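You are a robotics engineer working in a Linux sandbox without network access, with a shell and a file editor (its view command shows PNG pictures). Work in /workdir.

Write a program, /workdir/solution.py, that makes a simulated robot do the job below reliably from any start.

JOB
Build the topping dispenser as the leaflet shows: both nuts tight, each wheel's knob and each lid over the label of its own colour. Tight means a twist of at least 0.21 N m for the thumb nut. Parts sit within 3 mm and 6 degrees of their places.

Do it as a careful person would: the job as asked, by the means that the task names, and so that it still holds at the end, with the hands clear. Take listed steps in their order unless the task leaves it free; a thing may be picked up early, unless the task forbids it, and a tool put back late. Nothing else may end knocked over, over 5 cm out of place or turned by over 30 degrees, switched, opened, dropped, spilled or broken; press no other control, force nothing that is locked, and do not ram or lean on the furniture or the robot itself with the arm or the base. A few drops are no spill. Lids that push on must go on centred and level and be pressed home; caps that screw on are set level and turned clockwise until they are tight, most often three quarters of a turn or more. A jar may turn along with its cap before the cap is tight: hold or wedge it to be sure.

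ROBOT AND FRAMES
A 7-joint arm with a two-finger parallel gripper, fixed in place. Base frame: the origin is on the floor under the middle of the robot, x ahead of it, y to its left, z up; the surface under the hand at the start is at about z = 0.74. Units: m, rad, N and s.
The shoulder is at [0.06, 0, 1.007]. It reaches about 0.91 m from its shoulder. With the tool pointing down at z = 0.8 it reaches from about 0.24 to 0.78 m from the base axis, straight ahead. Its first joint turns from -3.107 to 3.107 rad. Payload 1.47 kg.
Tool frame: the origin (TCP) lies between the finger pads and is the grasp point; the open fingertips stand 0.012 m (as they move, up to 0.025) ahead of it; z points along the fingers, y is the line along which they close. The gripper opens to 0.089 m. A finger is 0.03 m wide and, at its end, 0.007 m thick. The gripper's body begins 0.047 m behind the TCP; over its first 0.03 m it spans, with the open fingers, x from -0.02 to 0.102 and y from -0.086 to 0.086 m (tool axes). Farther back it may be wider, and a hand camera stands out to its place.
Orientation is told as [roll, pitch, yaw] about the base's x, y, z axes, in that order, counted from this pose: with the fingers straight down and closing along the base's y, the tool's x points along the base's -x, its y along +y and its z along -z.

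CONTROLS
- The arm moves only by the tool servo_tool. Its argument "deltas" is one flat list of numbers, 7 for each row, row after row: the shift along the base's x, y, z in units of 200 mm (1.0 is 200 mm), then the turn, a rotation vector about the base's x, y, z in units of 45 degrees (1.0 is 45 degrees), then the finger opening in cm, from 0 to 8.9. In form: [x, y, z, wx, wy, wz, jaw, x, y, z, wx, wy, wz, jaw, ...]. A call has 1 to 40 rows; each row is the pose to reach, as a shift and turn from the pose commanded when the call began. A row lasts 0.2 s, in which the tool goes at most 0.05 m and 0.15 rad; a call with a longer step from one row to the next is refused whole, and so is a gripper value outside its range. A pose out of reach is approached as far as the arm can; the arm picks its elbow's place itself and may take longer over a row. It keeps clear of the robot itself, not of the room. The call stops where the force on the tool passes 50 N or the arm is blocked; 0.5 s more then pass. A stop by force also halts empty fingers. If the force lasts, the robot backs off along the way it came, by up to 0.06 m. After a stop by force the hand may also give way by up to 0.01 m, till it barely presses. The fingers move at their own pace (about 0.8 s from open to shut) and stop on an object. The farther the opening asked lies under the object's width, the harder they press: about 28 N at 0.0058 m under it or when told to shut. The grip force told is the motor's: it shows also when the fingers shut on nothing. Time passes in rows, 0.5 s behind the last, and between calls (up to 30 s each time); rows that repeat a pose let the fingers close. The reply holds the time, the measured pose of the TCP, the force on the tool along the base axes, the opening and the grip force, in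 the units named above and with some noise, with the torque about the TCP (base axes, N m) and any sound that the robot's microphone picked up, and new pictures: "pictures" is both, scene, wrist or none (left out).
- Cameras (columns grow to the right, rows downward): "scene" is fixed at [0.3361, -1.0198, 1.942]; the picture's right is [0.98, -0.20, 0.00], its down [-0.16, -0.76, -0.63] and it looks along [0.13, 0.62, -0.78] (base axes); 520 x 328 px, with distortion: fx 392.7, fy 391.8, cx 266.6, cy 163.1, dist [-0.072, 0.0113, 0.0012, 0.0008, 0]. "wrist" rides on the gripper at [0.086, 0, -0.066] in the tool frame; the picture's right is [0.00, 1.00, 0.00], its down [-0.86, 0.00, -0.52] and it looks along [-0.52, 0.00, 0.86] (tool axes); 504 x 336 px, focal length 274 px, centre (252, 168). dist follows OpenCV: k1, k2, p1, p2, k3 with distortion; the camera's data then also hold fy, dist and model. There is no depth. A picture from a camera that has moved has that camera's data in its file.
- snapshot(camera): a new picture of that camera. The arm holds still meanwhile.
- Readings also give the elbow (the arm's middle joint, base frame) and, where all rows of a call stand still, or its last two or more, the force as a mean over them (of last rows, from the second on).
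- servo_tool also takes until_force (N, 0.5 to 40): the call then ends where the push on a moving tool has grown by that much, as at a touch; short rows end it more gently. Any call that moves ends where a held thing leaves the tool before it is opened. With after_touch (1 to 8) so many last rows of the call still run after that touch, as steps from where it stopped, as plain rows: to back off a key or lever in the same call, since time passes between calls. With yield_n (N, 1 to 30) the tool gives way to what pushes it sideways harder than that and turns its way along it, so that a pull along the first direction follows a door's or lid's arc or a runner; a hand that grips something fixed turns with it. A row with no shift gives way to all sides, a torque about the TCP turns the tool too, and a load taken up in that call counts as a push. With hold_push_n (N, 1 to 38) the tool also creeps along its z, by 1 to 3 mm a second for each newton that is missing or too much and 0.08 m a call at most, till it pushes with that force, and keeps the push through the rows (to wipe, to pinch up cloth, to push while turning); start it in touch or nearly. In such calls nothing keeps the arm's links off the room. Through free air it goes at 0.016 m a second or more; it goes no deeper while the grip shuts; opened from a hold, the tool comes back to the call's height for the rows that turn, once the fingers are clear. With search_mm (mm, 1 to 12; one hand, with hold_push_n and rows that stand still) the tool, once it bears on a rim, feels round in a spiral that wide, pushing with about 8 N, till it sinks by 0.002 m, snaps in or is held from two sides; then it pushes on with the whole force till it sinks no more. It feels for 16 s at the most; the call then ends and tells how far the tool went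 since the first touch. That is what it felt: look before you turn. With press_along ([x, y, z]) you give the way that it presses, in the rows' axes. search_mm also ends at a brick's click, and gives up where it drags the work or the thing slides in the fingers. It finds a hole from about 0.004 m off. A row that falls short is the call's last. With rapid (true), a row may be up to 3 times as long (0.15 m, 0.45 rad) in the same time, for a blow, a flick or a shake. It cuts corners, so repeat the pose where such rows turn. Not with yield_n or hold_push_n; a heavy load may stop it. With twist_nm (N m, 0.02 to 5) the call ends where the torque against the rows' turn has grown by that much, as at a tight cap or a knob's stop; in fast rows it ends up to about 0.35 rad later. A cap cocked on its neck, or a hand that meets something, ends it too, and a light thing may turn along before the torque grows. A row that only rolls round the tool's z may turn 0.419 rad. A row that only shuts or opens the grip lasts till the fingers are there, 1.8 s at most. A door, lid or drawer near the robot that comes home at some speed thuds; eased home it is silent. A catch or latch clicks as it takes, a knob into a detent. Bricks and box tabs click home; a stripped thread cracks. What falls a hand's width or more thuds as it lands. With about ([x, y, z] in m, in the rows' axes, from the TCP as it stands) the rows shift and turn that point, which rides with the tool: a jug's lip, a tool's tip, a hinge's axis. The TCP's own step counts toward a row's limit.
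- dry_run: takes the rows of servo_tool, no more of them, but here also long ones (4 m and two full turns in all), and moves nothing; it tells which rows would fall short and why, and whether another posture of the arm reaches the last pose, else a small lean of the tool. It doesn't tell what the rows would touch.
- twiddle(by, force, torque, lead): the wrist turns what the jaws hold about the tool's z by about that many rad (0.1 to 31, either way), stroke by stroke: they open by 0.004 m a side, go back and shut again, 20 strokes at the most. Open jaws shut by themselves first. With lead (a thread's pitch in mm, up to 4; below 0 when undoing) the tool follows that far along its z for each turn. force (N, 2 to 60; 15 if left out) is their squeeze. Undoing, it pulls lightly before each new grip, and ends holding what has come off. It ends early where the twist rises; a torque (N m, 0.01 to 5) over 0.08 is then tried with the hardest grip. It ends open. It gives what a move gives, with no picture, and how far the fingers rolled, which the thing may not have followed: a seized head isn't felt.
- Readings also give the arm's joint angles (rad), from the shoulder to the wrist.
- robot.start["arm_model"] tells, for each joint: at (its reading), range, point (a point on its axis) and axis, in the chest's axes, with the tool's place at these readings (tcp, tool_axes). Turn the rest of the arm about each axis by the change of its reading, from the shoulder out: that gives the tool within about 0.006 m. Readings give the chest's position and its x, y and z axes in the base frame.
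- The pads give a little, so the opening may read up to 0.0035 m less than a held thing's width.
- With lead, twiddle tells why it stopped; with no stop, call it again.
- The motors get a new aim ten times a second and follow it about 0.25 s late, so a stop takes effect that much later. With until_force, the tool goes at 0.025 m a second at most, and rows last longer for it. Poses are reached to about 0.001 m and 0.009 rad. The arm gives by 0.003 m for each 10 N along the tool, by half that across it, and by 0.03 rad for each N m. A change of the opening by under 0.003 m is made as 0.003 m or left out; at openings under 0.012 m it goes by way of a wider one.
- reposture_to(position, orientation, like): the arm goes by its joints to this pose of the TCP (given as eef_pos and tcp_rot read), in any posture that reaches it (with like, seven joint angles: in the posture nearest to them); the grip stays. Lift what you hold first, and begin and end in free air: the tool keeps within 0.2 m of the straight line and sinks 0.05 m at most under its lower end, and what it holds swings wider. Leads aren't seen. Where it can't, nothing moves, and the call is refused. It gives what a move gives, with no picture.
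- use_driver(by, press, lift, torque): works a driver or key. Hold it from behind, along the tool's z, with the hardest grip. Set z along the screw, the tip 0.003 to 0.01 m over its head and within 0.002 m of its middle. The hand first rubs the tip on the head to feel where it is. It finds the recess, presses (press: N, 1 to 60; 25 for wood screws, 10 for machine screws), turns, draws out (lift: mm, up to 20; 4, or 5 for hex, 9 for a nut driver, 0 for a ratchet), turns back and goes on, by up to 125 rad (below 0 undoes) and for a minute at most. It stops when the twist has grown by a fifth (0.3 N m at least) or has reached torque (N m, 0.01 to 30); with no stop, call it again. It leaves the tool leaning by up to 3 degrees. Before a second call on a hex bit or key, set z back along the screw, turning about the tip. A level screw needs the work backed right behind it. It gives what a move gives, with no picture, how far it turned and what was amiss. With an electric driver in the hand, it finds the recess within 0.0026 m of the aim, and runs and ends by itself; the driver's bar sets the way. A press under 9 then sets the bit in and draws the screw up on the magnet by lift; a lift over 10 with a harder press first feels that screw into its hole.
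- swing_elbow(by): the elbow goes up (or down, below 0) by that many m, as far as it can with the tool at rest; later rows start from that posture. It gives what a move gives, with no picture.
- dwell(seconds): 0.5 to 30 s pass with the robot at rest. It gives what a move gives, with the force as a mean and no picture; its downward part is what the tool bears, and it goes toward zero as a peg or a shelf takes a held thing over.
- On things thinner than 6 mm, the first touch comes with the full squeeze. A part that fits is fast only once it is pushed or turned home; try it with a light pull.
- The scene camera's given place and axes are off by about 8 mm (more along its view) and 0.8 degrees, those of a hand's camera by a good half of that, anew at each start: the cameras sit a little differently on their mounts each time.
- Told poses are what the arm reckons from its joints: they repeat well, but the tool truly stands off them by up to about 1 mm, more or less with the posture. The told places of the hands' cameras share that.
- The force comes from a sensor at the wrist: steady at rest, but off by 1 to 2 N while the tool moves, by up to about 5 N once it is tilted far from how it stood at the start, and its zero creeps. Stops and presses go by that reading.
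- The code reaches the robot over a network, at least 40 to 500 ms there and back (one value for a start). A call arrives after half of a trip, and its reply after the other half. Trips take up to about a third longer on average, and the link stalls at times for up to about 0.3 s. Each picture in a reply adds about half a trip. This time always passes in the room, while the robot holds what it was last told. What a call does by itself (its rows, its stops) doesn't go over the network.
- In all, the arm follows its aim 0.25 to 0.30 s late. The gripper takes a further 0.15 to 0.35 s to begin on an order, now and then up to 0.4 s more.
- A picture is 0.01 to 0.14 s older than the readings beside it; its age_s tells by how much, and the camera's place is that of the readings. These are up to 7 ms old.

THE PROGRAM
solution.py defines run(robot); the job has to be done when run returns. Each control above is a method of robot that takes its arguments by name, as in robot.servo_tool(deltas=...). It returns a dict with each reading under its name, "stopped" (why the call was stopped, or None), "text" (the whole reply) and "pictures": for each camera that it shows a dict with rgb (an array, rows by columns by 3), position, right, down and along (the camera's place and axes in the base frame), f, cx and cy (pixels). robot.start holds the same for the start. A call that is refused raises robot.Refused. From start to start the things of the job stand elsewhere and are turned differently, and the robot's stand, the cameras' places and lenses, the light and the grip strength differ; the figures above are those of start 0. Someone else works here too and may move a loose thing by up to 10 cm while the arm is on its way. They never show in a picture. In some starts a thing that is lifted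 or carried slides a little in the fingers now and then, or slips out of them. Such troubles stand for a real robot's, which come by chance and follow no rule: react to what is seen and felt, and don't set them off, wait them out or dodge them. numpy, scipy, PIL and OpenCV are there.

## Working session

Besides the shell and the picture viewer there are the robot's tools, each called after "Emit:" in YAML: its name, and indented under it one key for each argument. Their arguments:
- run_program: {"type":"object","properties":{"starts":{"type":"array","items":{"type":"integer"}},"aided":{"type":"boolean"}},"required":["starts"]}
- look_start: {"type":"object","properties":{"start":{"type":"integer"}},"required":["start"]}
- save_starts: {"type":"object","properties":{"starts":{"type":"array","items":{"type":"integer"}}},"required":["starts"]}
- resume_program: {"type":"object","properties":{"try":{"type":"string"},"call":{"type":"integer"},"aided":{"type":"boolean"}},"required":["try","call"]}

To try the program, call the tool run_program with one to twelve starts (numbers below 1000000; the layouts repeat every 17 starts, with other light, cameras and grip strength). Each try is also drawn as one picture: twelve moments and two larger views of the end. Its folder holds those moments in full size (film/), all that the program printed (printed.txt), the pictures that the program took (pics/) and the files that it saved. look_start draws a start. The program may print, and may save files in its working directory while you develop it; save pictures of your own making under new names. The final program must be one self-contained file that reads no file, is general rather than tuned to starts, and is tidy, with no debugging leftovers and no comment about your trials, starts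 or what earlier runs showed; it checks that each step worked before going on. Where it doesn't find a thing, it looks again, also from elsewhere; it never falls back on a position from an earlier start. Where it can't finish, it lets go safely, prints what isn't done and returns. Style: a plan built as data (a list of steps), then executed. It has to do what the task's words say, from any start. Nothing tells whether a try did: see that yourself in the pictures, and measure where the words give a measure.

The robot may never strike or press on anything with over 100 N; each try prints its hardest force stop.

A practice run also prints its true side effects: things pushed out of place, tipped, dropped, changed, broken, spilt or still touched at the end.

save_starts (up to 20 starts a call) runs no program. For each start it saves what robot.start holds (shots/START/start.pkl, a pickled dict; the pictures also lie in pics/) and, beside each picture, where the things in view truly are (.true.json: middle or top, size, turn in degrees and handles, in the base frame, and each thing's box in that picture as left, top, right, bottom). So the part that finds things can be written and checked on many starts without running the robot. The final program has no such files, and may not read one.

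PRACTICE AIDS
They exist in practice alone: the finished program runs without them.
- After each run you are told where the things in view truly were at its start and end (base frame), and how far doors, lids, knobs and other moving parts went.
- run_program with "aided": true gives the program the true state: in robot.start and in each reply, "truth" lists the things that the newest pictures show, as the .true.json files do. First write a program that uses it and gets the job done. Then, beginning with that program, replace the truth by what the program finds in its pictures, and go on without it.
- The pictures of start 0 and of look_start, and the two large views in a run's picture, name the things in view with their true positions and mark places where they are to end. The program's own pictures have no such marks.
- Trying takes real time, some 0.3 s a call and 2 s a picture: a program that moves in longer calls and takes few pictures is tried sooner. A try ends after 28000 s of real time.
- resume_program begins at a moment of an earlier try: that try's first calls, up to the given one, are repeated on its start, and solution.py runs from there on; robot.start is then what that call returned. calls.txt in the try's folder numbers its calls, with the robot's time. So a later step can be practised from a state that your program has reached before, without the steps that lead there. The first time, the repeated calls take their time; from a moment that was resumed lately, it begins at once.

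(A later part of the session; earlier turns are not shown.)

```bash
cd /workdir && wc -l src/*.py && cat src/70_job.py
```

```text
   101 src/10_geom.py
   115 src/20_shape.py
   124 src/25_parts.py
   145 src/27_kinds.py
   184 src/30_view.py
   104 src/35_chart.py
   170 src/40_arm.py
   282 src/50_scene.py
   323 src/60_planner.py
   404 src/70_job.py
    49 src/80_plan.py
  2001 total
# ---------------------------------------------------------------- the job

NUT_TORQUE, NUT_PITCH = 0.3, 1.25
ON_THE_TABLE = (0, 8 * MM, 16 * MM)
SWEEPS = (0.58, 0.42)


class Job:
    def __init__(self, robot, seats):
        self.arm, self.scene = Arm(robot), Scene()
        self.planner = Planner(self.arm, self.scene, seats)
        self.held, self.grasp, self.in_hand, self.origin = None, None, None, None
        self.focus, self.seat = None, None

    # ---- moving and looking

    @property
    def load(self):
        """The points of the held part in the tool's frame."""
        return carry(self.in_hand, self.held.kind.shape.filling)

    def go(self, goal):
        """Moves the hand to the goal. Where a part that had sagged in the fingers would meet the dispenser, it feels its way."""
        def clear(pose):
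            sagged = (Thing(self.held.kind, shifted(pose @ self.in_hand, -by * UP)) for by in (0.02, 0.04, 0.06))
            return all(thing.gap(self.scene.built()) > 8 * MM for thing in sagged)

        if not self.held and self.arm.wound_up():
            self.straighten_up()
        route = self.planner.carrying_route(goal, self.held, self.load) if self.held else self.planner.route(goal)
        free = list(itertools.takewhile(clear, route)) if self.held else route
        self.arm.move(free)
        self.arm.move(route[len(free):], until_force=5)

    def back_off(self, by=HOVER):
        self.arm.move_to(backed_off(self.arm.aim, by))

    def straighten_up(self):
        """Raises the hand above everything and brings the arm into its usual posture."""
        bearing, radius, z, spin, *_ = self.arm.polar(self.arm.pose)
        height = self.scene.table + 0.37
        above = shifted(self.arm.aim, (height - z) * UP)
        if self.arm.follow(self.arm.line(self.arm.aim, above, 0.04)) and self.arm.pose[2, 3] < height - 0.08:
            self.arm.call("swing_elbow", by=0.3)
            self.arm.move_to(above)
        self.arm.unwind(self.arm.pose_at(bearing, np.clip(radius, 0.4, 0.55), height, np.clip(spin, -90 * DEG, 90 * DEG)))

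    def overlook(self, bearing, way, radius):
        """A picture from high up, looking round the shoulder one way or the other."""
        pose = self.arm.pose_at(bearing, radius, self.scene.table + 0.31, way * 90 * DEG, 0, -4 * DEG)
        self.go(pose @ frame(rotation=turn(12 * DEG * LEFT)))
        if self.arm.jaw < Arm.OPEN:
            self.arm.set_jaw(Arm.OPEN)
        return self.arm.look()

    def look_at(self, point, distance, angles):
        """Pictures with the point in their middle. Each has the hand's spin, and a nod toward looking straight down."""
        views = []
        for spin, nod in angles[::self.ways()[0]]:
            rotation = self.arm.pose_at(heading(point - self.arm.shoulder), 0, 0, spin * DEG)[:3, :3] @ turn(nod * DEG * LEFT)
            pose = frame(point - rotation @ carry(self.arm.eye.mount, distance * unit(UP - 0.15 * LEFT)), rotation)
            self.go(self.planner.lifted(pose))
            views.append(self.arm.look())
        return views

    def ways(self):
        """The two ways in which the camera can be turned, the nearer one first."""
        return (1, -1) if self.arm.reply["joint angles"][6] > 0 else (-1, 1)

    def sweep(self, radius):
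        middle = heading(self.scene.stand.middle - self.arm.shoulder)
        return [self.overlook(middle + way * angle * DEG, way, radius + 0.03 * way)
                for way in self.ways() for angle in range(-66, 50, 22)]

    def look_round(self, point):
        bearing, radius = self.arm.polar(frame(point, FINGERS_DOWN))[:2]
        radius = np.clip(radius, 0.38, 0.59)
        return [self.overlook(bearing + way * back / radius, way, radius + out)
                for way in self.ways() for back, out in ((-0.26, 0), (-0.16, 0.06), (-0.08, -0.06), (0.03, 0))]

    def glance(self, hover, kind):
        """A second picture from beside the pose; it takes in the near end of a long part."""
        inward = np.sign(hover[:3, 1] @ (self.arm.shoulder - hover[:3, 3]))
        self.go(self.planner.lifted(hover @ frame((max(kind.shape.filling[:, 0].max() - 0.07, 0), 0.05 * inward, -0.03))))
        return self.arm.look()

    # ---- finding things

    def find_stand(self):
        ahead = self.arm.polar(self.arm.pose)[0]
        for way, angle in itertools.product(self.ways(), (-15, -40, 10, -65, 35, -90, 60)):
            self.scene.things = []
            view = self.overlook(ahead + way * angle * DEG, way, 0.5)
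            for stand in self.scene.sightings(self.scene.chart_of([view], view.pose[:3, 3], 0.8), STAND)[:1]:
                stand.mounted, self.scene.stand, self.scene.things = True, stand, [stand]
                angles = (150, 20), (80, 0), (10, 20), (-40, -10), (-90, 25), (-150, 0)
                views = self.look_at(stand.middle, 0.27, angles)
                if self.scene.calibrate(views, stand.pose, 4) > 0.7 and self.scene.calibrate(views, self.felt(stand), 0) > 0.7:
                    return
        raise Trouble("the stand is not to be seen")

    def felt(self, stand):
        """The stand's pose at the height that a light touch on its pocket's floor tells."""
        self.arm.jaw = 0.02
        floor = carry(stand.pose, (0, MIDLINE * MM, 14 * MM + fingertip(self.arm.jaw)))
        tool = self.arm.pose_at(*self.arm.polar(frame(floor, FINGERS_DOWN))[:3], 0)
        self.go(backed_off(tool, 0.02))
        higher = self.arm.feel_to(backed_off(tool, -8 * MM), 3) - 8 * MM
        touched = self.arm.reply["stopped"] and abs(higher) < 5 * MM
        self.back_off()
        return shifted(stand.pose, higher * UP) if touched else stand.pose

    def find_parts(self):
        views = []
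        for radius in SWEEPS:
            views += self.sweep(radius)
            self.scene.take_stock(views)
            if not self.scene.missing():
                return
        self.comb(views)

    def search(self, point):
        """Looks again, first round the point and then everywhere, till all parts are accounted for."""
        views = self.look_round(point)
        self.scene.review(views)
        self.hunt(views, point, 0.2, ON_THE_TABLE)
        along = np.clip(carry(inverse(self.scene.stand.pose), point)[0], -0.12, 0.12)
        self.hunt_on_dispenser(views, along)
        for radius in SWEEPS:
            if self.scene.missing():
                views += self.sweep(radius)
                self.scene.review(views)
                self.comb(views)

    def comb(self, views):
        """Searches all of the table and the dispenser for the parts that are missing."""
        middle = heading(self.scene.stand.middle - self.arm.shoulder)
        for angle, radius in itertools.product((0, 28, -28, 56, -56), (0.36, 0.72)):
            self.hunt(views, self.arm.pose_at(middle + angle * DEG, radius, 0, 0)[:3, 3], 0.19, ON_THE_TABLE)
        for along in (-0.12, 0, 0.12):
            self.hunt_on_dispenser(views, along)

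    def hunt_on_dispenser(self, views, along):
        top = max(thing.points[:, 2].max() for thing in self.scene.built()) - self.scene.table
        self.hunt(views, carry(self.scene.stand.pose, (along, 0, 0)), 0.07, np.arange(24 * MM, top + 8 * MM, 8 * MM))

    def hunt(self, views, centre, reach, rises):
        for kind in self.scene.missing():
            seated = [Thing(kind, self.seat.releases(self.scene.stand)[0])] if self.seat and self.seat.kind is kind else []
            for _ in self.scene.lacking(kind):
                if not self.examine(seated + self.scene.rummage(kind, views, centre, reach, rises), views):
                    break

    def examine(self, guesses, views):
        """Looks closely at the likeliest guesses. Returns whether one of them is a missing part."""
        rated = [thing for merit, thing in self.scene.weigh(guesses, views) if merit > FAIR_FIT]
        for _ in range(2):
            if not rated:
                break
            kind, middle, height = rated[0].kind, rated[0].middle, rated[0].points[:, 2].min() - self.scene.table
            here = [thing for thing in rated if length(thing.middle - middle) < 0.04]
            rated = [thing for thing in rated if thing not in here]
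            close = self.look_at(middle, 0.28 if kind.long else 0.2, ((150, 10), (60, 0), (-20, 20), (-110, 0)))
            rises = np.add(ON_THE_TABLE, max(height - 8 * MM, 0))
            for merit, thing in self.scene.weigh(here[:8] + self.scene.rummage(kind, close, middle, 0.03, rises), views + close)[:1]:
                self.scene.settle(thing, views + close)
                if merit > GOOD_FIT - 0.05 and thing.station in self.scene.lacking(kind):
                    self.scene.things.append(thing)
                    return True
        return False

    # ---- taking and moving parts

    def surround(self, thing, tool, opening):
        """Brings the open fingers to this pose in the thing's frame, after a last look at the thing."""
        kind, self.focus = thing.kind, thing.middle
        self.arm.jaw, hover = opening, backed_off(thing.pose @ tool)
        views = [self.glance(hover, kind)] if kind in (TRAY, GRATE) else []
        self.go(hover)
        doubt = spread(2, 1, 1, 2) if kind is BRIDGE else spread(2, 0, 0, 3 * (kind is not NUT or tilt(thing.pose) > 30 * DEG))
        pose, share = self.scene.fit(thing, views + [self.arm.look()], doubt, reaches=(5, 3, 2, 2))
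        if share < FAIR_FIT - 0.2 * self.planner.whim:
            raise self.lose(thing, "is not where it was")
        thing.pose, tool = pose, pose @ tool
        short = self.arm.feel_to(tool, 6, backed_off(tool, HOVER - 5 * MM))
        if short > (2.5 if self.arm.reply["stopped"] else 5) * MM:
            raise self.lose(thing, "could not be reached: the hand met something")

    def lose(self, thing, reason):
        """Forgets where the thing is, so that it will be looked for."""
        self.scene.things, self.focus = self.scene.without(thing), thing.middle
        return Trouble(f"the {thing.kind.name} {reason}")

    def pick(self, thing, grasp):
        self.surround(thing, grasp.tool, grasp.width + PLAY)
        self.arm.set_jaw(grasp.width - 10 * MM)
        if abs(self.arm.opening - grasp.width + MM) > 3.5 * MM:
            raise self.lose(thing, "was not between the fingers")
        self.held, self.grasp, self.in_hand, self.origin = thing, grasp, inverse(grasp.tool), thing.pose
        if thing.gap(self.scene.built()) > 3 * MM:
            self.back_off(LIFT)
        elif self.arm.feel_to(backed_off(self.arm.aim, LIFT), 12) > 5 * MM:
            self.let_go()
            raise self.lose(thing, "is stuck")

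    def let_go(self):
        self.held.pose, self.held = self.arm.pose @ self.in_hand, None
        self.arm.set_jaw(self.grasp.width + PLAY)

    def check_grip(self, view):
        """Measures how the part sits in the fingers; it may have slid down or swivelled between the pads."""
        thing, camera, tip = self.held, inverse(view.pose) @ view.tool, fingertip(self.grasp.width)
        pivot = (tip + max(self.load[:, 2].min(), tip - 25 * MM)) / 2 * UP
        lengthwise = 0.02 if thing.kind in (TRAY, GRATE) and self.grasp.upright else 2

        def fit(down, swivel, reaches=(8, 6, 4, 3, 2, 2)):
            return fit_edges([(view, thing.kind.shape, ())], lambda x: [camera @ nudged(self.in_hand, x, pivot)],
                             np.r_[lengthwise * MM, MM, 3 * MM, DEG, 4 * DEG, DEG], reaches,
                             np.r_[-down * MM * view.tool[2, :3], 0, swivel * DEG, 0])[:2]

        step, share = fit(0, 0, (4, 3, 3, 2, 2))
        swivels = range(-72, 73, 8) if thing.kind is WHEEL else range(-24, 25, 8) if share < 0.6 else (0,)
        farther = max(itertools.starmap(fit, itertools.product((0, 4, 8), swivels)), key=lambda result: result[1])
        if farther[1] > share + 0.06:
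            step, share = farther
        if share >= POOR_FIT:
            self.in_hand = nudged(self.in_hand, step, pivot)
        thing.pose = view.tool @ self.in_hand
        return share >= POOR_FIT and self.arm.squeezing

    def lower(self, place):
        """Sets the held part down and lets go. A part that is let go askew has to be looked for afterwards."""
        thing, tool = self.held, shifted(place @ inverse(self.in_hand), -1.5 * MM * UP)
        self.focus = carry(place, thing.kind.shape.middle)
        if self.arm.feel_to(tool, 3, backed_off(tool, LIFT - 5 * MM)) > 12 * MM:
            self.scene.bare &= ~self.scene.covered([Thing(thing.kind, place)], 0.02)
            raise Trouble(f"something is in the way where the {thing.kind.name} was to be put down")
        self.let_go()
        if tilt(place) > DEG:
            self.scene.things.remove(thing)
        else:
            thing.pose = flat(*thing.pose[:2, 3], place[2, 3], heading(thing.pose[:, 0]))
        self.back_off()

    def rearrange(self, shift):
        thing = shift.thing
        if shift.grasp:
            self.pick(thing, shift.grasp)
            self.go(backed_off(shift.place @ shift.grasp.tool, LIFT))
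            self.check_grip(self.arm.look())
            self.lower(shift.place)
        else:
            way = difference(thing.pose, shift.place)[0]
            self.surround(thing, inverse(thing.pose) @ shift.tool, shift.opening)
            self.scene.things.remove(thing)
            self.focus = thing.middle + way
            self.arm.feel_to(shifted(self.arm.aim, way + 0.01 * unit(way)), 12)
            self.arm.move_to(shifted(self.arm.aim, -0.008 * unit(way)))
            self.back_off()
        if self.scene.missing():
            self.search(self.focus)

    def fetch(self, seat):
        """Takes a part for the seat in hand, in a grasp that it can be mounted with."""
        for _ in range(7):
            choices, onward = [thing for thing in self.scene.loose() if seat.takes(thing)], self.planner.seating_costs(seat)
            if not choices:
                raise Trouble(f"no {seat.kind.name} for this place is to be seen")
            thing = min(choices, key=lambda each: (each.gap(self.scene.built()) > 3 * MM, not self.planner.gets_cut_off(each),
                                                   self.planner.best_grasp(each, onward)[0], self.planner.best_grasp(each)[0]))
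            cost, grasp = self.planner.best_grasp(thing, onward)
            if np.isfinite(cost):
                return self.pick(thing, grasp)
            self.rearrange(self.planner.remedy(thing))
        raise Trouble(f"there is no way to take the {seat.kind.name}")

    def bring_forward(self):
        """Parks those parts elsewhere that the growing dispenser would cut off from the hand."""
        for _ in range(6):
            thing = next(filter(self.planner.gets_cut_off, self.scene.loose()), None)
            if thing:
                self.rearrange(self.planner.remedy(thing))

    # ---- mounting

    def insert(self, seat):
        """Brings the held part over its seat, aims anew and lowers it. Returns how far above its place it stopped."""
        kind, others = seat.kind, self.scene.without(self.held)
        tools = seat.releases(self.scene.stand) @ inverse(self.in_hand)
        turning = np.abs(self.arm.links(tools).spin - self.arm.reply["joint angles"][6])
        which = np.argmin(self.planner.strain(tools, self.grasp.width, others) + 0.02 * turning)
        self.go(shifted(tools[which], (kind.entry + 25) * MM * UP))
        self.focus, view = tools[which, :3, 3], self.arm.look()
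        self.check_grip(view)
        self.scene.follow_dispenser([view])
        tool = seat.releases(self.scene.stand)[which] @ inverse(self.in_hand)
        if not near(tool, tools[which], 0.02, 15 * DEG) or self.planner.room(tool[None], self.grasp.width + PLAY, others)[0] < -MM:
            raise Trouble(f"the {kind.name} has slid too far in the fingers")
        self.arm.move_to(shifted(tool, (kind.entry + 6) * MM * UP), until_force=6)
        high = self.arm.feel_to(shifted(tool, -4 * MM * UP), 4) - 4 * MM
        if kind.push and high > 1.8 * MM:
            self.arm.press(kind.push, search_mm=3.0)
        if kind in (HOPPER, LID):
            self.arm.press(kind.push)
            if 1.5 * MM < self.arm.pose[2, 3] - tool[2, 3] < (kind.entry - 2) * MM:
                self.arm.press(35)
        return self.arm.pose[2, 3] - tool[2, 3]

    def set_in(self, seat):
        """Fetches a part, puts it in the seat and opens the fingers."""
        self.seat = seat
        self.fetch(seat)
        thing = self.held
        for _ in range(3):
            if self.insert(seat) < 0.5 * seat.kind.entry * MM:
                self.let_go()
                return thing
            self.back_off(0.035)
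        raise Trouble(f"the {seat.kind.name} does not go in")

    def confirm(self, seat, thing):
        """Draws the hand back and measures whether the part sits in its place."""
        self.back_off()
        thing.pose[2, 3] = seat.pose(self.scene.stand)[2, 3]
        views = [self.arm.look(), self.glance(self.arm.aim, thing.kind)]
        self.scene.follow_dispenser(views)
        thing.pose, share = self.scene.fit(thing, views, spread(2, 3, 2, 2), (frame(), flat(z=4 * MM)), (5, 4, 3, 2, 2))
        if share < POOR_FIT or not seat.holds(thing, self.scene.stand):
            raise self.lose(thing, "does not sit in its place")
        thing.mounted, self.scene.filled[seat], self.seat = True, thing, None

    def mount(self, seat):
        self.confirm(seat, self.set_in(seat))

    def screw_on(self, seat):
        """Sets a nut on its stud, runs it down and tightens it. One that is on the stud already is first eased off."""
        foot = seat.pose(self.scene.stand)[:3, 3]
        nut = next((nut for nut in self.scene.loose(NUT) if length(nut.pose[:3, 3] - foot - 4 * MM * UP) < 7 * MM), None)
        if nut:
            grasp = self.planner.best_grasp(nut, self.planner.seating_costs(seat, self.scene.without(nut)))[1]
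            self.surround(nut, grasp.tool, grasp.width + PLAY)
            self.twiddle(-3.0, 2 * NUT_TORQUE)
        else:
            nut = self.set_in(seat)
        height = np.clip(nut.pose[2, 3] - foot[2], 0, NUT.drop * MM)
        for _ in range(5):
            tool = flat(*foot[:2], foot[2] + height) @ NUT.grasps[0].tool
            self.arm.move_to(frame(tool[:3, 3], turn(heading(-self.arm.aim[:, 0]) * UP) @ FINGERS_DOWN))
            stopped = self.twiddle(20.0, NUT_TORQUE)
            if "torque" in stopped:
                return self.confirm(seat, nut)
            if "nothing" in stopped:
                break
            height = max(height - self.arm.reply["fingers rolled"] / (2 * np.pi) * NUT_PITCH * MM, 0)
        raise self.lose(nut, "does not get tight")

    def twiddle(self, angle, torque):
        stopped = self.arm.call("twiddle", by=angle, force=15.0, torque=torque, lead=float(np.copysign(NUT_PITCH, angle)))
        return stopped or ""

    def inspect(self):
        """Measures once more that every part which can be seen sits in its place."""
        views = self.look_round(self.scene.stand.middle)
        self.scene.follow_dispenser(views)
        for seat, thing in self.scene.filled.items():
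            pose, share = self.scene.fit(thing, views, spread(1, 1, 1, 1))
            if share > GOOD_FIT and not seat.holds(Thing(thing.kind, pose), self.scene.stand) or self.scene.gone(thing, views):
                print(f"The {seat.kind.name} at {seat.x} mm along the stand may have left its place.")

    # ---- when something goes wrong

    def empty_hand(self):
        if self.held:
            self.held.pose = self.arm.pose @ self.in_hand
        if self.held and self.arm.squeezing:
            place = self.planner.refuge(self.held, inverse(self.in_hand), self.grasp.width, self.origin)
            self.back_off(0.03)
            self.go(backed_off(place @ inverse(self.in_hand), LIFT))
            self.lower(place)
            return
        if self.held:
            self.lose(self.held, "fell")
            self.held = None
        elif self.arm.squeezing:
            self.arm.set_jaw(self.arm.opening + PLAY)
        if self.arm.pose[2, 3] < self.scene.table + 0.3:
            self.back_off()

    def recover(self):
        """Empties the hand and finds out anew where things are."""
        self.empty_hand()
        self.straighten_up()
        if self.focus is not None:
            self.search(self.focus)

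    def withdraw(self):
        """Leaves the hand empty, open and well clear of everything."""
        self.empty_hand()
        self.straighten_up()
        self.arm.jaw = Arm.OPEN
        bearing, _, z, spin, *_ = self.arm.polar(self.arm.aim)
        self.go(self.arm.pose_at(bearing, 0.35, z, spin))
```

```bash
cd /workdir && cat src/80_plan.py src/40_arm.py
```

```text
# ---------------------------------------------------------------- the plan, in the leaflet's order

BASE_SEATS = [Seat(TRAY, 0, 14), Seat(GRATE, 0, 17.5)]
UPPER_SEATS = [
    Seat(BRIDGE, 0, 100),
    *(Seat(NUT, x, 108) for x in POSTS),
    *(Seat(CHUTE, x, 86) for x in STATIONS),
    *(Seat(WHEEL, x, 114.6, y=MIDLINE - 9) for x in STATIONS),
    *(Seat(HOPPER, x, 138) for x in STATIONS),
    *(Seat(LID, x, 229) for x in STATIONS),
]


def mounting(seats):
    return [(f"mount the {seat.kind.name} at {seat.x} mm along the stand", Job.screw_on if seat.kind is NUT else Job.mount, seat)
            for seat in seats]


PLAN = [
    ("raise the arm", Job.straighten_up),
    ("find the stand and read its labels", Job.find_stand),
    ("find the parts", Job.find_parts),
    *mounting(BASE_SEATS),
    ("bring forward the parts behind the stand", Job.bring_forward),
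    *mounting(UPPER_SEATS),
    ("inspect the dispenser", Job.inspect),
]
ATTEMPTS = 6


def carry_out(job, title, action, *arguments):
    """Does one step, recovering and trying again where it goes wrong. Returns whether it got done."""
    for attempt in range(ATTEMPTS):
        job.planner.whim = min(0.15 * attempt, 0.5)
        try:
            if attempt and action is not Job.withdraw:
                job.recover()
            action(job, *arguments)
            return True
        except Trouble as trouble:
            print(f"{title}: {trouble}")
    return False


def run(robot):
    job = Job(robot, BASE_SEATS + UPPER_SEATS)
    left = list(itertools.dropwhile(lambda step: carry_out(job, *step), PLAN))
    carry_out(job, "withdraw the hand", Job.withdraw)
    print(f"Not done: {'; '.join(title for title, *_ in left)}." if left else "The dispenser is built.")
# ---------------------------------------------------------------- the arm

class Trouble(Exception):
    """A step did not work out."""


@dataclass
class Posture:
    """stretch: from shoulder to wrist; bend: how far the hand is from pointing along the forearm; spin: the last joint."""
    wrist: np.ndarray
    elbow: np.ndarray
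    stretch: np.ndarray
    bend: np.ndarray
    spin: np.ndarray


class Arm:
    """Moves the tool, and knows roughly where the arm's links are for a pose of the tool."""
    UPPER_ARM, FOREARM, FOREARM_BEND, WRIST_BACK, WRIST_SIDE = 0.2977, 0.3512, 12.75 * DEG, 0.2468, 0.076
    STRETCH, SPIN, LEAN, OPEN = 0.641, 2.9, 71 * DEG, 0.089

    def __init__(self, robot):
        self.robot, self.jaw = robot, self.OPEN
        chest = frame(robot.start["chest position"], np.transpose(robot.start["chest axes"]))
        self.shoulder = carry(chest, robot.start["arm_model"]["point"][1])
        self.note(robot.start)
        self.aim = self.pose
        self.eye = Eye(inverse(self.pose) @ camera_pose(robot.start["pictures"]["wrist"]))

    def note(self, reply):
        self.reply, self.opening = reply, reply["opening"]
        self.pose = frame(reply["eef_pos"], Rotation.from_euler("xyz", reply["tcp_rot"]).as_matrix() @ FINGERS_DOWN)

    def pose_at(self, bearing, radius, z, spin, lean_x=0.0, lean_y=0.0):
        """A pose from polar figures about the shoulder. At spin 0 the camera is on the far side of the hand."""
        about = flat(*self.shoulder[:2], 0, bearing)
        return about @ frame((radius, 0, z), turn((lean_x, lean_y, 0)) @ turn((np.pi - spin) * UP) @ FINGERS_DOWN)

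    def polar(self, pose):
        out = pose[:2, 3] - self.shoulder[:2]
        rotation = turn(-heading(out) * UP) @ pose[:3, :3] @ FINGERS_DOWN
        lean = unit(np.cross(UP, rotation[:, 2])) * tilt(rotation)
        spin = wrap(np.pi - heading(turn(-lean) @ rotation[:, 0]))
        return np.array([heading(out), length(out), pose[2, 3], spin, *lean[:2]])

    def links(self, poses):
        """The arm's posture for each pose, with the elbow up."""
        axis = poses[:, :3, 2]
        forearm = poses[:, :3, 3] - self.WRIST_BACK * axis - self.shoulder
        behind = forearm.copy()
        for _ in range(4):
            side = unit(axis * (forearm * axis).sum(1, keepdims=True) - forearm)
            wrist = behind + self.WRIST_SIDE * side
            stretch = np.linalg.norm(wrist, axis=1, keepdims=True)
            out = wrist / stretch
            above = unit(UP - out * out[:, 2:])
            slope = np.arccos(np.clip((stretch ** 2 + self.FOREARM ** 2 - self.UPPER_ARM ** 2)
                                      / (2 * stretch * self.FOREARM), -1, 1))
            forearm = out * np.cos(slope + self.FOREARM_BEND) - above * np.sin(slope + self.FOREARM_BEND)
        elbow = wrist - self.FOREARM * (out * np.cos(slope) - above * np.sin(slope))
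        across = np.cross(out, above)
        return Posture(wrist + self.shoulder, elbow + self.shoulder, stretch[:, 0],
                       bend=(axis * np.cross(forearm, across)).sum(1) + 0.6 * np.abs((axis * across).sum(1)),
                       spin=np.arctan2((side * poses[:, :3, 1]).sum(1), -(side * poses[:, :3, 0]).sum(1)))

    def wound_up(self):
        """Whether the elbow or the shoulder has drifted far from the usual posture."""
        return (length(self.links(self.pose[None]).elbow[0] - self.reply["elbow"]) > 0.07
                or abs(self.reply["joint angles"][0] - self.polar(self.pose)[0]) > 1.2)

    def drawn_in(self, poses):
        """The poses, each moved toward the shoulder as far as it takes to be within reach."""
        poses = np.array(poses)
        for _ in range(3):
            excess = np.maximum(self.links(poses).stretch - self.STRETCH - 3 * MM, 0)
            poses[:, :2, 3] += excess[:, None] * unit(self.shoulder[:2] - poses[:, :2, 3])
        return poses

    def ends(self, start, goal):
        """Polar figures for a move from here, with the spins on the same side of its limit as the last joint."""
        a, b = self.polar(start), self.polar(goal)
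        for figures, joint in ((a, self.reply["joint angles"][6]), (b, self.links(goal[None]).spin[0])):
            figures[3] = joint + wrap(figures[3] - joint)
        return a, b

    def arc(self, start, goal):
        """Poses round the shoulder from start to goal, a row apart."""
        a, b = self.ends(start, goal)
        bearing, radius, z, spin, *lean = b - a
        count = max(length((bearing * max(a[1], b[1]), radius, z)) / 0.04, length((bearing - spin, *lean)) / 0.125)
        return list(self.drawn_in([self.pose_at(*(a + part * (b - a))) for part in steps(count)]))

    def line(self, start, goal, step=0.025):
        return list(self.drawn_in(straight(start, goal, step)))

    def rows(self, poses):
        """The rows of one call, for as many of the poses as a call takes."""
        rows = []
        for pose in poses[:40]:
            shift, swing = difference(self.aim, pose)
            if length(swing) > 2.8:
                break
            rows.append([*shift / 0.2, *swing / (45 * DEG), np.clip(100 * self.jaw, 0, 8.9)])
        return np.array(rows)

    def call(self, control, aim=None, **arguments):
        """Runs a control and keeps track of the commanded pose. Returns why it stopped early, or None."""
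        try:
            self.note(getattr(self.robot, control)(**arguments))
        except self.robot.Refused as refusal:
            raise Trouble(f"{control} was refused: {refusal}") from refusal
        self.aim = self.pose
        if "left the tool" in (self.reply["stopped"] or ""):
            raise Trouble("the part slipped out of the fingers")
        if aim is not None and not self.reply["stopped"] and near(aim, self.pose, 1.5 * MM, 1.5 * DEG):
            self.aim = between(aim, self.pose, 0.25)
        return self.reply["stopped"]

    def follow(self, poses, **options):
        """Goes through the poses. Returns why the arm stopped early, or None."""
        poses = [pose for a, b in itertools.pairwise([self.aim, *poses]) for pose in straight(a, b, 0.047, 0.145)]
        while poses:
            rows = self.rows(poses)
            aim, poses = poses[len(rows) - 1], poses[len(rows):]
            if self.call("servo_tool", aim, deltas=rows.ravel().tolist(), **options):
                return self.reply["stopped"]
            if not near(aim, self.pose, 0.025, 12 * DEG):
                return "the arm fell short"
        return None

    def move(self, poses, **options):
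        stopped = self.follow(poses, **options)
        if stopped:
            raise Trouble(f"a move ended early: {stopped}")

    def move_to(self, goal, **options):
        self.move(self.line(self.aim, goal), **options)

    def feel_to(self, goal, force, via=None):
        """Goes slowly toward the goal till it meets that much force. Returns how far it stayed short."""
        start = self.aim if via is None else via
        self.follow(self.line(self.aim, start, 5 * MM) + self.line(start, goal, 5 * MM), until_force=force)
        return unit(difference(start, goal)[0]) @ difference(self.pose, goal)[0]

    def press(self, force, **options):
        self.rest(5, hold_push_n=force, press_along=[0.0, 0.0, -1.0], **options)

    def unwind(self, pose):
        """Goes to the pose with the elbow up and the arm in one plane."""
        bearing, _, _, spin, *_ = self.polar(pose)
        angles = Rotation.from_matrix(pose[:3, :3] @ FINGERS_DOWN).as_euler("xyz")
        self.call("reposture_to", position=pose[:3, 3].tolist(), orientation=angles.tolist(),
                  like=[float(bearing), -0.2, 0.0, 1.9, 0.0, 1.44, float(spin)])

    def rest(self, rows=1, **options):
        return self.follow([self.aim] * rows, **options)

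    @property
    def squeezing(self):
        return self.opening > self.jaw + 3 * MM

    def set_jaw(self, opening):
        self.jaw = opening
        self.rest()

    def look(self):
        self.rest(pictures="wrist")
        return View(self.reply["pictures"]["wrist"], self.eye, self.opening)
```

```bash
cd /workdir && cat src/50_scene.py
```

```text
# ---------------------------------------------------------------- what is where

GOOD_FIT, FAIR_FIT, POOR_FIT = 0.5, 0.38, 0.27
PLAY = 9 * MM
HOVER, LIFT = 0.07, 0.045
REST_OVERHANG = 0.035


@dataclass(eq=False)
class Thing:
    """station: where along the stand the label of its colour is, if it has a colour."""
    kind: Kind
    pose: np.ndarray
    station: int = None
    mounted: bool = False

    @property
    def middle(self):
        return carry(self.pose, self.kind.shape.middle)

    @property
    def points(self):
        return carry(self.pose, self.kind.shape.filling)

    def distance(self, points):
        """How far the points are from the thing; below zero inside it."""
        boxes = np.array(self.kind.shape.boxes)
        beyond = np.abs(carry(inverse(self.pose), points)[..., None, :] - boxes[:, 0]) - boxes[:, 1]
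        return (np.linalg.norm(np.maximum(beyond, 0), axis=-1) + np.minimum(beyond.max(-1), 0)).min(-1)

    def gap(self, others):
        return min((other.distance(self.points).min() for other in others), default=1.0)


def outlines(things):
    return [(thing.kind.shape, thing.pose) for thing in things]


def backed_off(tool, by=HOVER):
    """The pose, or each of the poses, drawn back and up without a move toward either finger."""
    way, side, backed = UP - tool[..., :3, 2], tool[..., :3, 1], np.array(tool)
    backed[..., :3, 3] += by * unit(way - side * side[..., 2:])
    return backed


class Scene:
    """The things on the table, found and followed in pictures."""

    def __init__(self):
        self.things, self.filled, self.table, self.stand = [], {}, 0.74, None
        self.grey, self.wood, self.labels = None, None, {}
        self.chart, self.area, self.bare = None, None, None

    def loose(self, kind=None):
        return [thing for thing in self.things if thing.kind in PARTS and kind in (None, thing.kind) and not thing.mounted]

    def built(self):
        return [thing for thing in self.things if thing.mounted]

    def without(self, *things):
        return [thing for thing in self.things if thing not in things]

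    def in_front_of(self, thing, ignore=()):
        """The outlines of whatever is near enough to hide some of the thing."""
        return outlines(other for other in self.without(thing, *ignore) if thing.gap([other]) < 0.1)

    @staticmethod
    def best_views(thing, views, count=5):
        sights = [view.pose[:3, 3] - thing.middle for view in views]
        worth = np.array([view.sees(thing.points).mean() ** 0.5 * sight[2] / (sight @ sight) for view, sight in zip(views, sights)])
        return [views[i] for i in np.argsort(-worth)[:count] if worth[i] > 0.3 * worth.max()]

    def fit(self, thing, views, doubt, tries=(frame(),), reaches=(4, 3, 2, 2), ignore=(), count=5):
        """The best pose for the thing near where it is held to be, and how well that fits (0..1)."""
        views, others = self.best_views(thing, views, count), self.in_front_of(thing, ignore)
        return max((refine(thing.kind.shape, thing.pose @ start, views, others, doubt, reaches) for start in tries),
                   key=lambda result: result[1])

    def sightings(self, chart, kind, ignore=(), least=GOOD_FIT):
        """Things of this kind that the chart shows, apart from the known ones, the surest first."""
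        tries = [frame()]
        if kind is GRATE:
            tries = [flat(x=x * MM) for x in (0, -5.5, 5.5, -11, 11)]
        elif kind in (CHUTE, HOPPER, LID):
            tries.append(flat(yaw=90 * DEG))
        doubt = spread(4, 5, 6, 4) if kind is BRIDGE else spread(3, 0, 0, 5)
        rated = []
        for lying in kind.laid:
            for score, pose in chart.matches(kind.shape, lying, kind.symmetry, kind.count + 6):
                thing = Thing(kind, pose)
                if thing.gap(self.without(*ignore)) > -4 * MM:
                    thing.pose, share = self.fit(thing, chart.views, doubt, tries, (5, 4, 3, 2, 2), ignore)
                    share -= 0 if kind is STAND else self.off_colour(thing, chart.views)
                    rated.append((score + share, share, thing))
        found = []
        for _, share, thing in sorted(rated, key=lambda entry: -entry[0]):
            if share > least and thing.gap(found) > -4 * MM:
                thing.station = self.station_of(thing, chart.views)
                found.append(thing)
        return found

    def rummage(self, kind, views, centre, reach, rises):
        """Guesses at a stray part near the centre, lying any way at one of these heights over the table."""
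        reach += np.linalg.norm(kind.shape.filling - kind.shape.middle, axis=1).max()
        chart = Chart(views, centre - reach, centre + reach, self.table, self.things)
        matches = [match for attitude in kind.fallen for match in chart.matches(kind.shape, kind.lying(attitude), 1, 3, rises)]
        guesses = []
        for _, pose in sorted(matches, key=lambda match: -match[0])[:300]:
            thing = Thing(kind, pose)
            rivals = sum(length(thing.middle - guess.middle) < 0.04 for guess in guesses)
            if len(guesses) < 50 and rivals < 30 and self.overlap(thing) < 10 * MM:
                guesses.append(thing)
        return guesses

    def weigh(self, guesses, views):
        """Fits the guesses to the views. Returns pairs of merit and thing, the best first."""
        rated = []
        for guess in guesses:
            pose, share = self.fit(guess, views, spread(4, 5, 12, 8), reaches=(7, 5, 4, 3, 2, 2), count=7)
            thing = Thing(guess.kind, pose)
            if self.overlap(thing) < 7 * MM:
                rated.append((share - self.oddness(thing) - self.off_colour(thing, views), thing))
        return sorted(rated, key=lambda pair: -pair[0])

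    def oddness(self, thing):
        """How much speaks against a pose: the thing sinks into something or rests on nothing."""
        sunk = max(self.overlap(thing) - 2 * MM, 0) * (thing.kind is not WHEEL)
        return 40 * sunk + 0.04 * (min(thing.points[:, 2].min() - self.table, thing.gap(self.things)) > 3 * MM)

    def settle(self, thing, views):
        """Sets a thing that all but stands on the table exactly so, and reads its colour."""
        lean = abs(np.arcsin(thing.pose[2, 1])) if thing.kind is WHEEL else tilt(thing.pose)
        level = flat(*thing.middle[:2], self.table, heading(thing.pose[:, 1]) - 90 * DEG) @ thing.kind.lying(np.eye(3))
        if lean < (1.5 if thing.kind.long else 6) * DEG and abs(Thing(thing.kind, level).middle[2] - thing.middle[2]) < 2.5 * MM:
            thing.pose = self.fit(Thing(thing.kind, level), views, spread(2, 0, 0, 3))[0]
        thing.station = self.station_of(thing, views)

    def overlap(self, thing):
        """How deep the thing would lie in the table or in another thing; hollow things take in others, but not their like."""
        def depth(inner, outer):
            hollow = outer.kind in (NUT, CHUTE, WHEEL, HOPPER) or outer.kind is TRAY and outer.mounted
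            twins = outer.kind is inner.kind and length(outer.middle - inner.middle) < 0.02
            return 1.0 if twins else -inner.gap([outer]) - 20 * MM * hollow

        return max(self.table - thing.points[:, 2].min(), *(max(depth(thing, other), depth(other, thing)) for other in self.things))

    def tint(self, thing, patch, views):
        """Which way and how far a patch's colour leaves grey; glare weakens it but does not turn it."""
        points = carry(thing.pose, thing.kind.shape.tones[patch])
        colours = np.vstack([self.grey, *(view.colours(points) + 1 for view in self.best_views(thing, views, 8))]) / self.grey
        return (colours / colours.mean(1, keepdims=True) - 1).mean(0)

    def station_of(self, thing, views):
        if "colour" not in thing.kind.shape.tones:
            return None
        tint = self.tint(thing, "colour", views)
        return max(STATIONS, key=lambda x: tint @ unit(self.labels[x]))

    def off_colour(self, thing, views):
        """How much the colours speak against the thing: tinted where it should be grey, pale, or light at its dark end."""
        tones = thing.kind.shape.tones
        if "grey" in tones:
            return np.clip(2 * (length(self.tint(thing, "grey", views)) - 0.18), 0, 0.3)
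        if "colour" in tones:
            label = self.labels[self.station_of(thing, views)]
            return np.clip(0.5 - self.tint(thing, "colour", views) @ label / (label @ label), 0, 0.3)
        if "dark" in tones:
            dark, clear = (np.vstack([view.colours(carry(thing.pose, tones[patch])) for view in views]) for patch in ("dark", "clear"))
            return 0.2 * (dark.sum() * len(clear) > 0.85 * clear.sum() * len(dark))
        return 0.0

    def calibrate(self, views, rough, upward):
        """Finds the stand's pose and the camera's true place together, and reads the labels. Returns how well that fits.

        The rough pose may be back to front, and off in height by about so many mm.
        """
        def fit(start):
            def place(x):
                return [inverse(view.told @ frame(x[6:9], turn(x[9:]))) @ nudged(start, x[:6], start[:3, 3]) for view in views]

            x, share, _ = fit_edges([(view, STAND.shape, ()) for view in views], place,
                                    np.r_[spread(10, upward, 0, 3), spread(6, 6, 0.6, 0.6)], (14, 10, 7, 5, 3, 2, 2, 1.5))
            return share, nudged(start, x[:6], start[:3, 3]), frame(x[6:9], turn(x[9:]))

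        best, self.stand.pose, views[0].eye.error = max(fit(rough), fit(rough @ flat(yaw=np.pi)), key=lambda result: result[0])
        self.table = self.stand.pose[2, 3]
        around = [(x * MM, y * MM, 0) for x in range(-200, 201, 20) for y in (-80, 85, 110, 135)]
        self.grey, self.wood = (np.median(np.vstack([view.colours(carry(self.stand.pose, points)) for view in views]), 0)
                                for points in (STAND.shape.tones["grey"], around))
        self.labels = {x: self.tint(self.stand, x, views) for x in STATIONS}
        return best

    def chart_of(self, views, centre, reach):
        """A chart of as much of the square round the centre as the views look down on."""
        below = np.array([view.on_level(view.centre[None], self.table)[0] for view in views])
        return Chart(views, np.maximum(centre - reach, below.min(0) - 0.36), np.minimum(centre + reach, below.max(0) + 0.36),
                     self.table)

    def find_leaflet(self, views):
        """Looks behind the stand for a leaning sheet with a white border."""
        def whiteness(patch):
            points = LEAFLET.shape.tones[patch] @ poses[:, :3, :3].transpose(0, 2, 1) + poses[:, None, :3, 3]
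            white, shown = sum(np.array([view.sample(view.open_sight * (view.rgb[..., 2] > least), points).sum(1)
                                         for least in (min(1.6 * self.wood[2], 220), -1)]) for view in views)
            return white / (shown + 10)

        grid = itertools.product(np.arange(-0.3, 0.3, 0.02), np.arange(0.1, 0.45, 0.01), np.arange(-30, 31, 3) * DEG)
        poses = self.stand.pose @ np.array([flat(x, y, 0, yaw) for x, y, yaw in grid]) @ LEAFLET.laid[0]
        pose, share = max((refine(LEAFLET.shape, poses[i], views, (), spread(15, 2, 1, 2), (12, 8, 4, 2))
                           for i in np.argsort(whiteness("beside") - whiteness("paper"))[:6]), key=lambda result: result[1])
        if share > FAIR_FIT:
            self.things.append(Thing(LEAFLET, pose))

    def take_stock(self, views):
        """Lists all the things that the views show round the stand, and notes where the table is bare."""
        self.chart = self.chart_of(views, self.stand.middle, 0.8)
        self.things = [self.stand]
        self.find_leaflet(views)
        for kind in PARTS:
            for thing in self.sightings(self.chart, kind):
                if thing.station in self.lacking(kind):
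                    self.things.append(thing)
        self.chart.layers.clear()
        points = np.vstack([thing.points for thing in self.things if thing.kind is not LEAFLET])
        self.area = self.chart.hull(points)
        self.bare = self.chart.bare(self.wood) | self.covered(self.loose(), 6 * MM)
        self.bare &= self.area & ~self.covered(self.loose(BRIDGE), REST_OVERHANG)

    def covered(self, things, margin=0.0):
        cells = np.zeros(self.chart.size[::-1], bool)
        for thing in things:
            cells |= self.chart.hull(thing.points)
        return ndimage.distance_transform_edt(~cells) * Chart.CELL <= margin

    def hazards(self, things):
        """A map of how bad it would be for a part to fall there."""
        hazards = np.where(self.bare, 1.0, 2.0) + 0.3 * ndimage.distance_transform_edt(~self.area)
        behind = carry(self.stand.pose, list(itertools.product((-0.17, 0.17), (0, 0.25), (0,))))
        hazards[self.chart.hull(behind)] += 3
        for thing in things:
            harm = 1 + 40 * np.ptp(thing.points[:, 2]) if thing in self.loose() else 4 if thing is self.stand else 10
            hazards = np.maximum(hazards, harm * self.covered([thing], 0.015))
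        return hazards

    def lacking(self, kind):
        """The stations of the parts of this kind that are not accounted for; None for each one without a colour."""
        known = [thing.station for thing in self.things if thing.kind is kind]
        return [x for x in STATIONS if x not in known] if "colour" in kind.shape.tones else [None] * (kind.count - len(known))

    def missing(self):
        return [kind for kind in PARTS if self.lacking(kind)]

    def gone(self, thing, views):
        """Whether the views show the thing's place well, and the thing is not there."""
        others = self.in_front_of(thing)
        shown = sum(view.sees(thing.points, others).mean() * view.steepness(thing.middle) for view in views)
        return shown > 1.2 and self.fit(thing, views, spread(1, 1, 1, 1))[1] < FAIR_FIT

    def move_dispenser(self, change):
        for thing in self.built():
            thing.pose = change @ thing.pose

    def follow_dispenser(self, views):
        """Corrects the place of the stand and of all that is mounted on it. Returns how well they fit the views."""
        pairs, pivot = list(itertools.product(views, self.built())), views[0].tool[:3, 3]
        step, share, _ = fit_edges([(view, thing.kind.shape, self.in_front_of(thing)) for view, thing in pairs],
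                                   lambda x: [inverse(view.pose) @ nudged(thing.pose, x, pivot) for view, thing in pairs],
                                   spread(1, 0, 0, 0.1))
        if share < POOR_FIT:
            raise Trouble("the stand is not where it was")
        self.move_dispenser(nudged(frame(), step, pivot))
        return share

    def review(self, views):
        """Finds the stand again if it has been moved, and forgets the loose things that are no longer in their places."""
        if self.gone(self.stand, views):
            chart = self.chart_of(views, self.stand.middle, 0.35)
            for stand in self.sightings(chart, STAND, self.things, FAIR_FIT)[:1]:
                self.move_dispenser(stand.pose @ inverse(self.stand.pose))
        self.things = self.without(*(thing for thing in self.loose() if self.gone(thing, views)))
```

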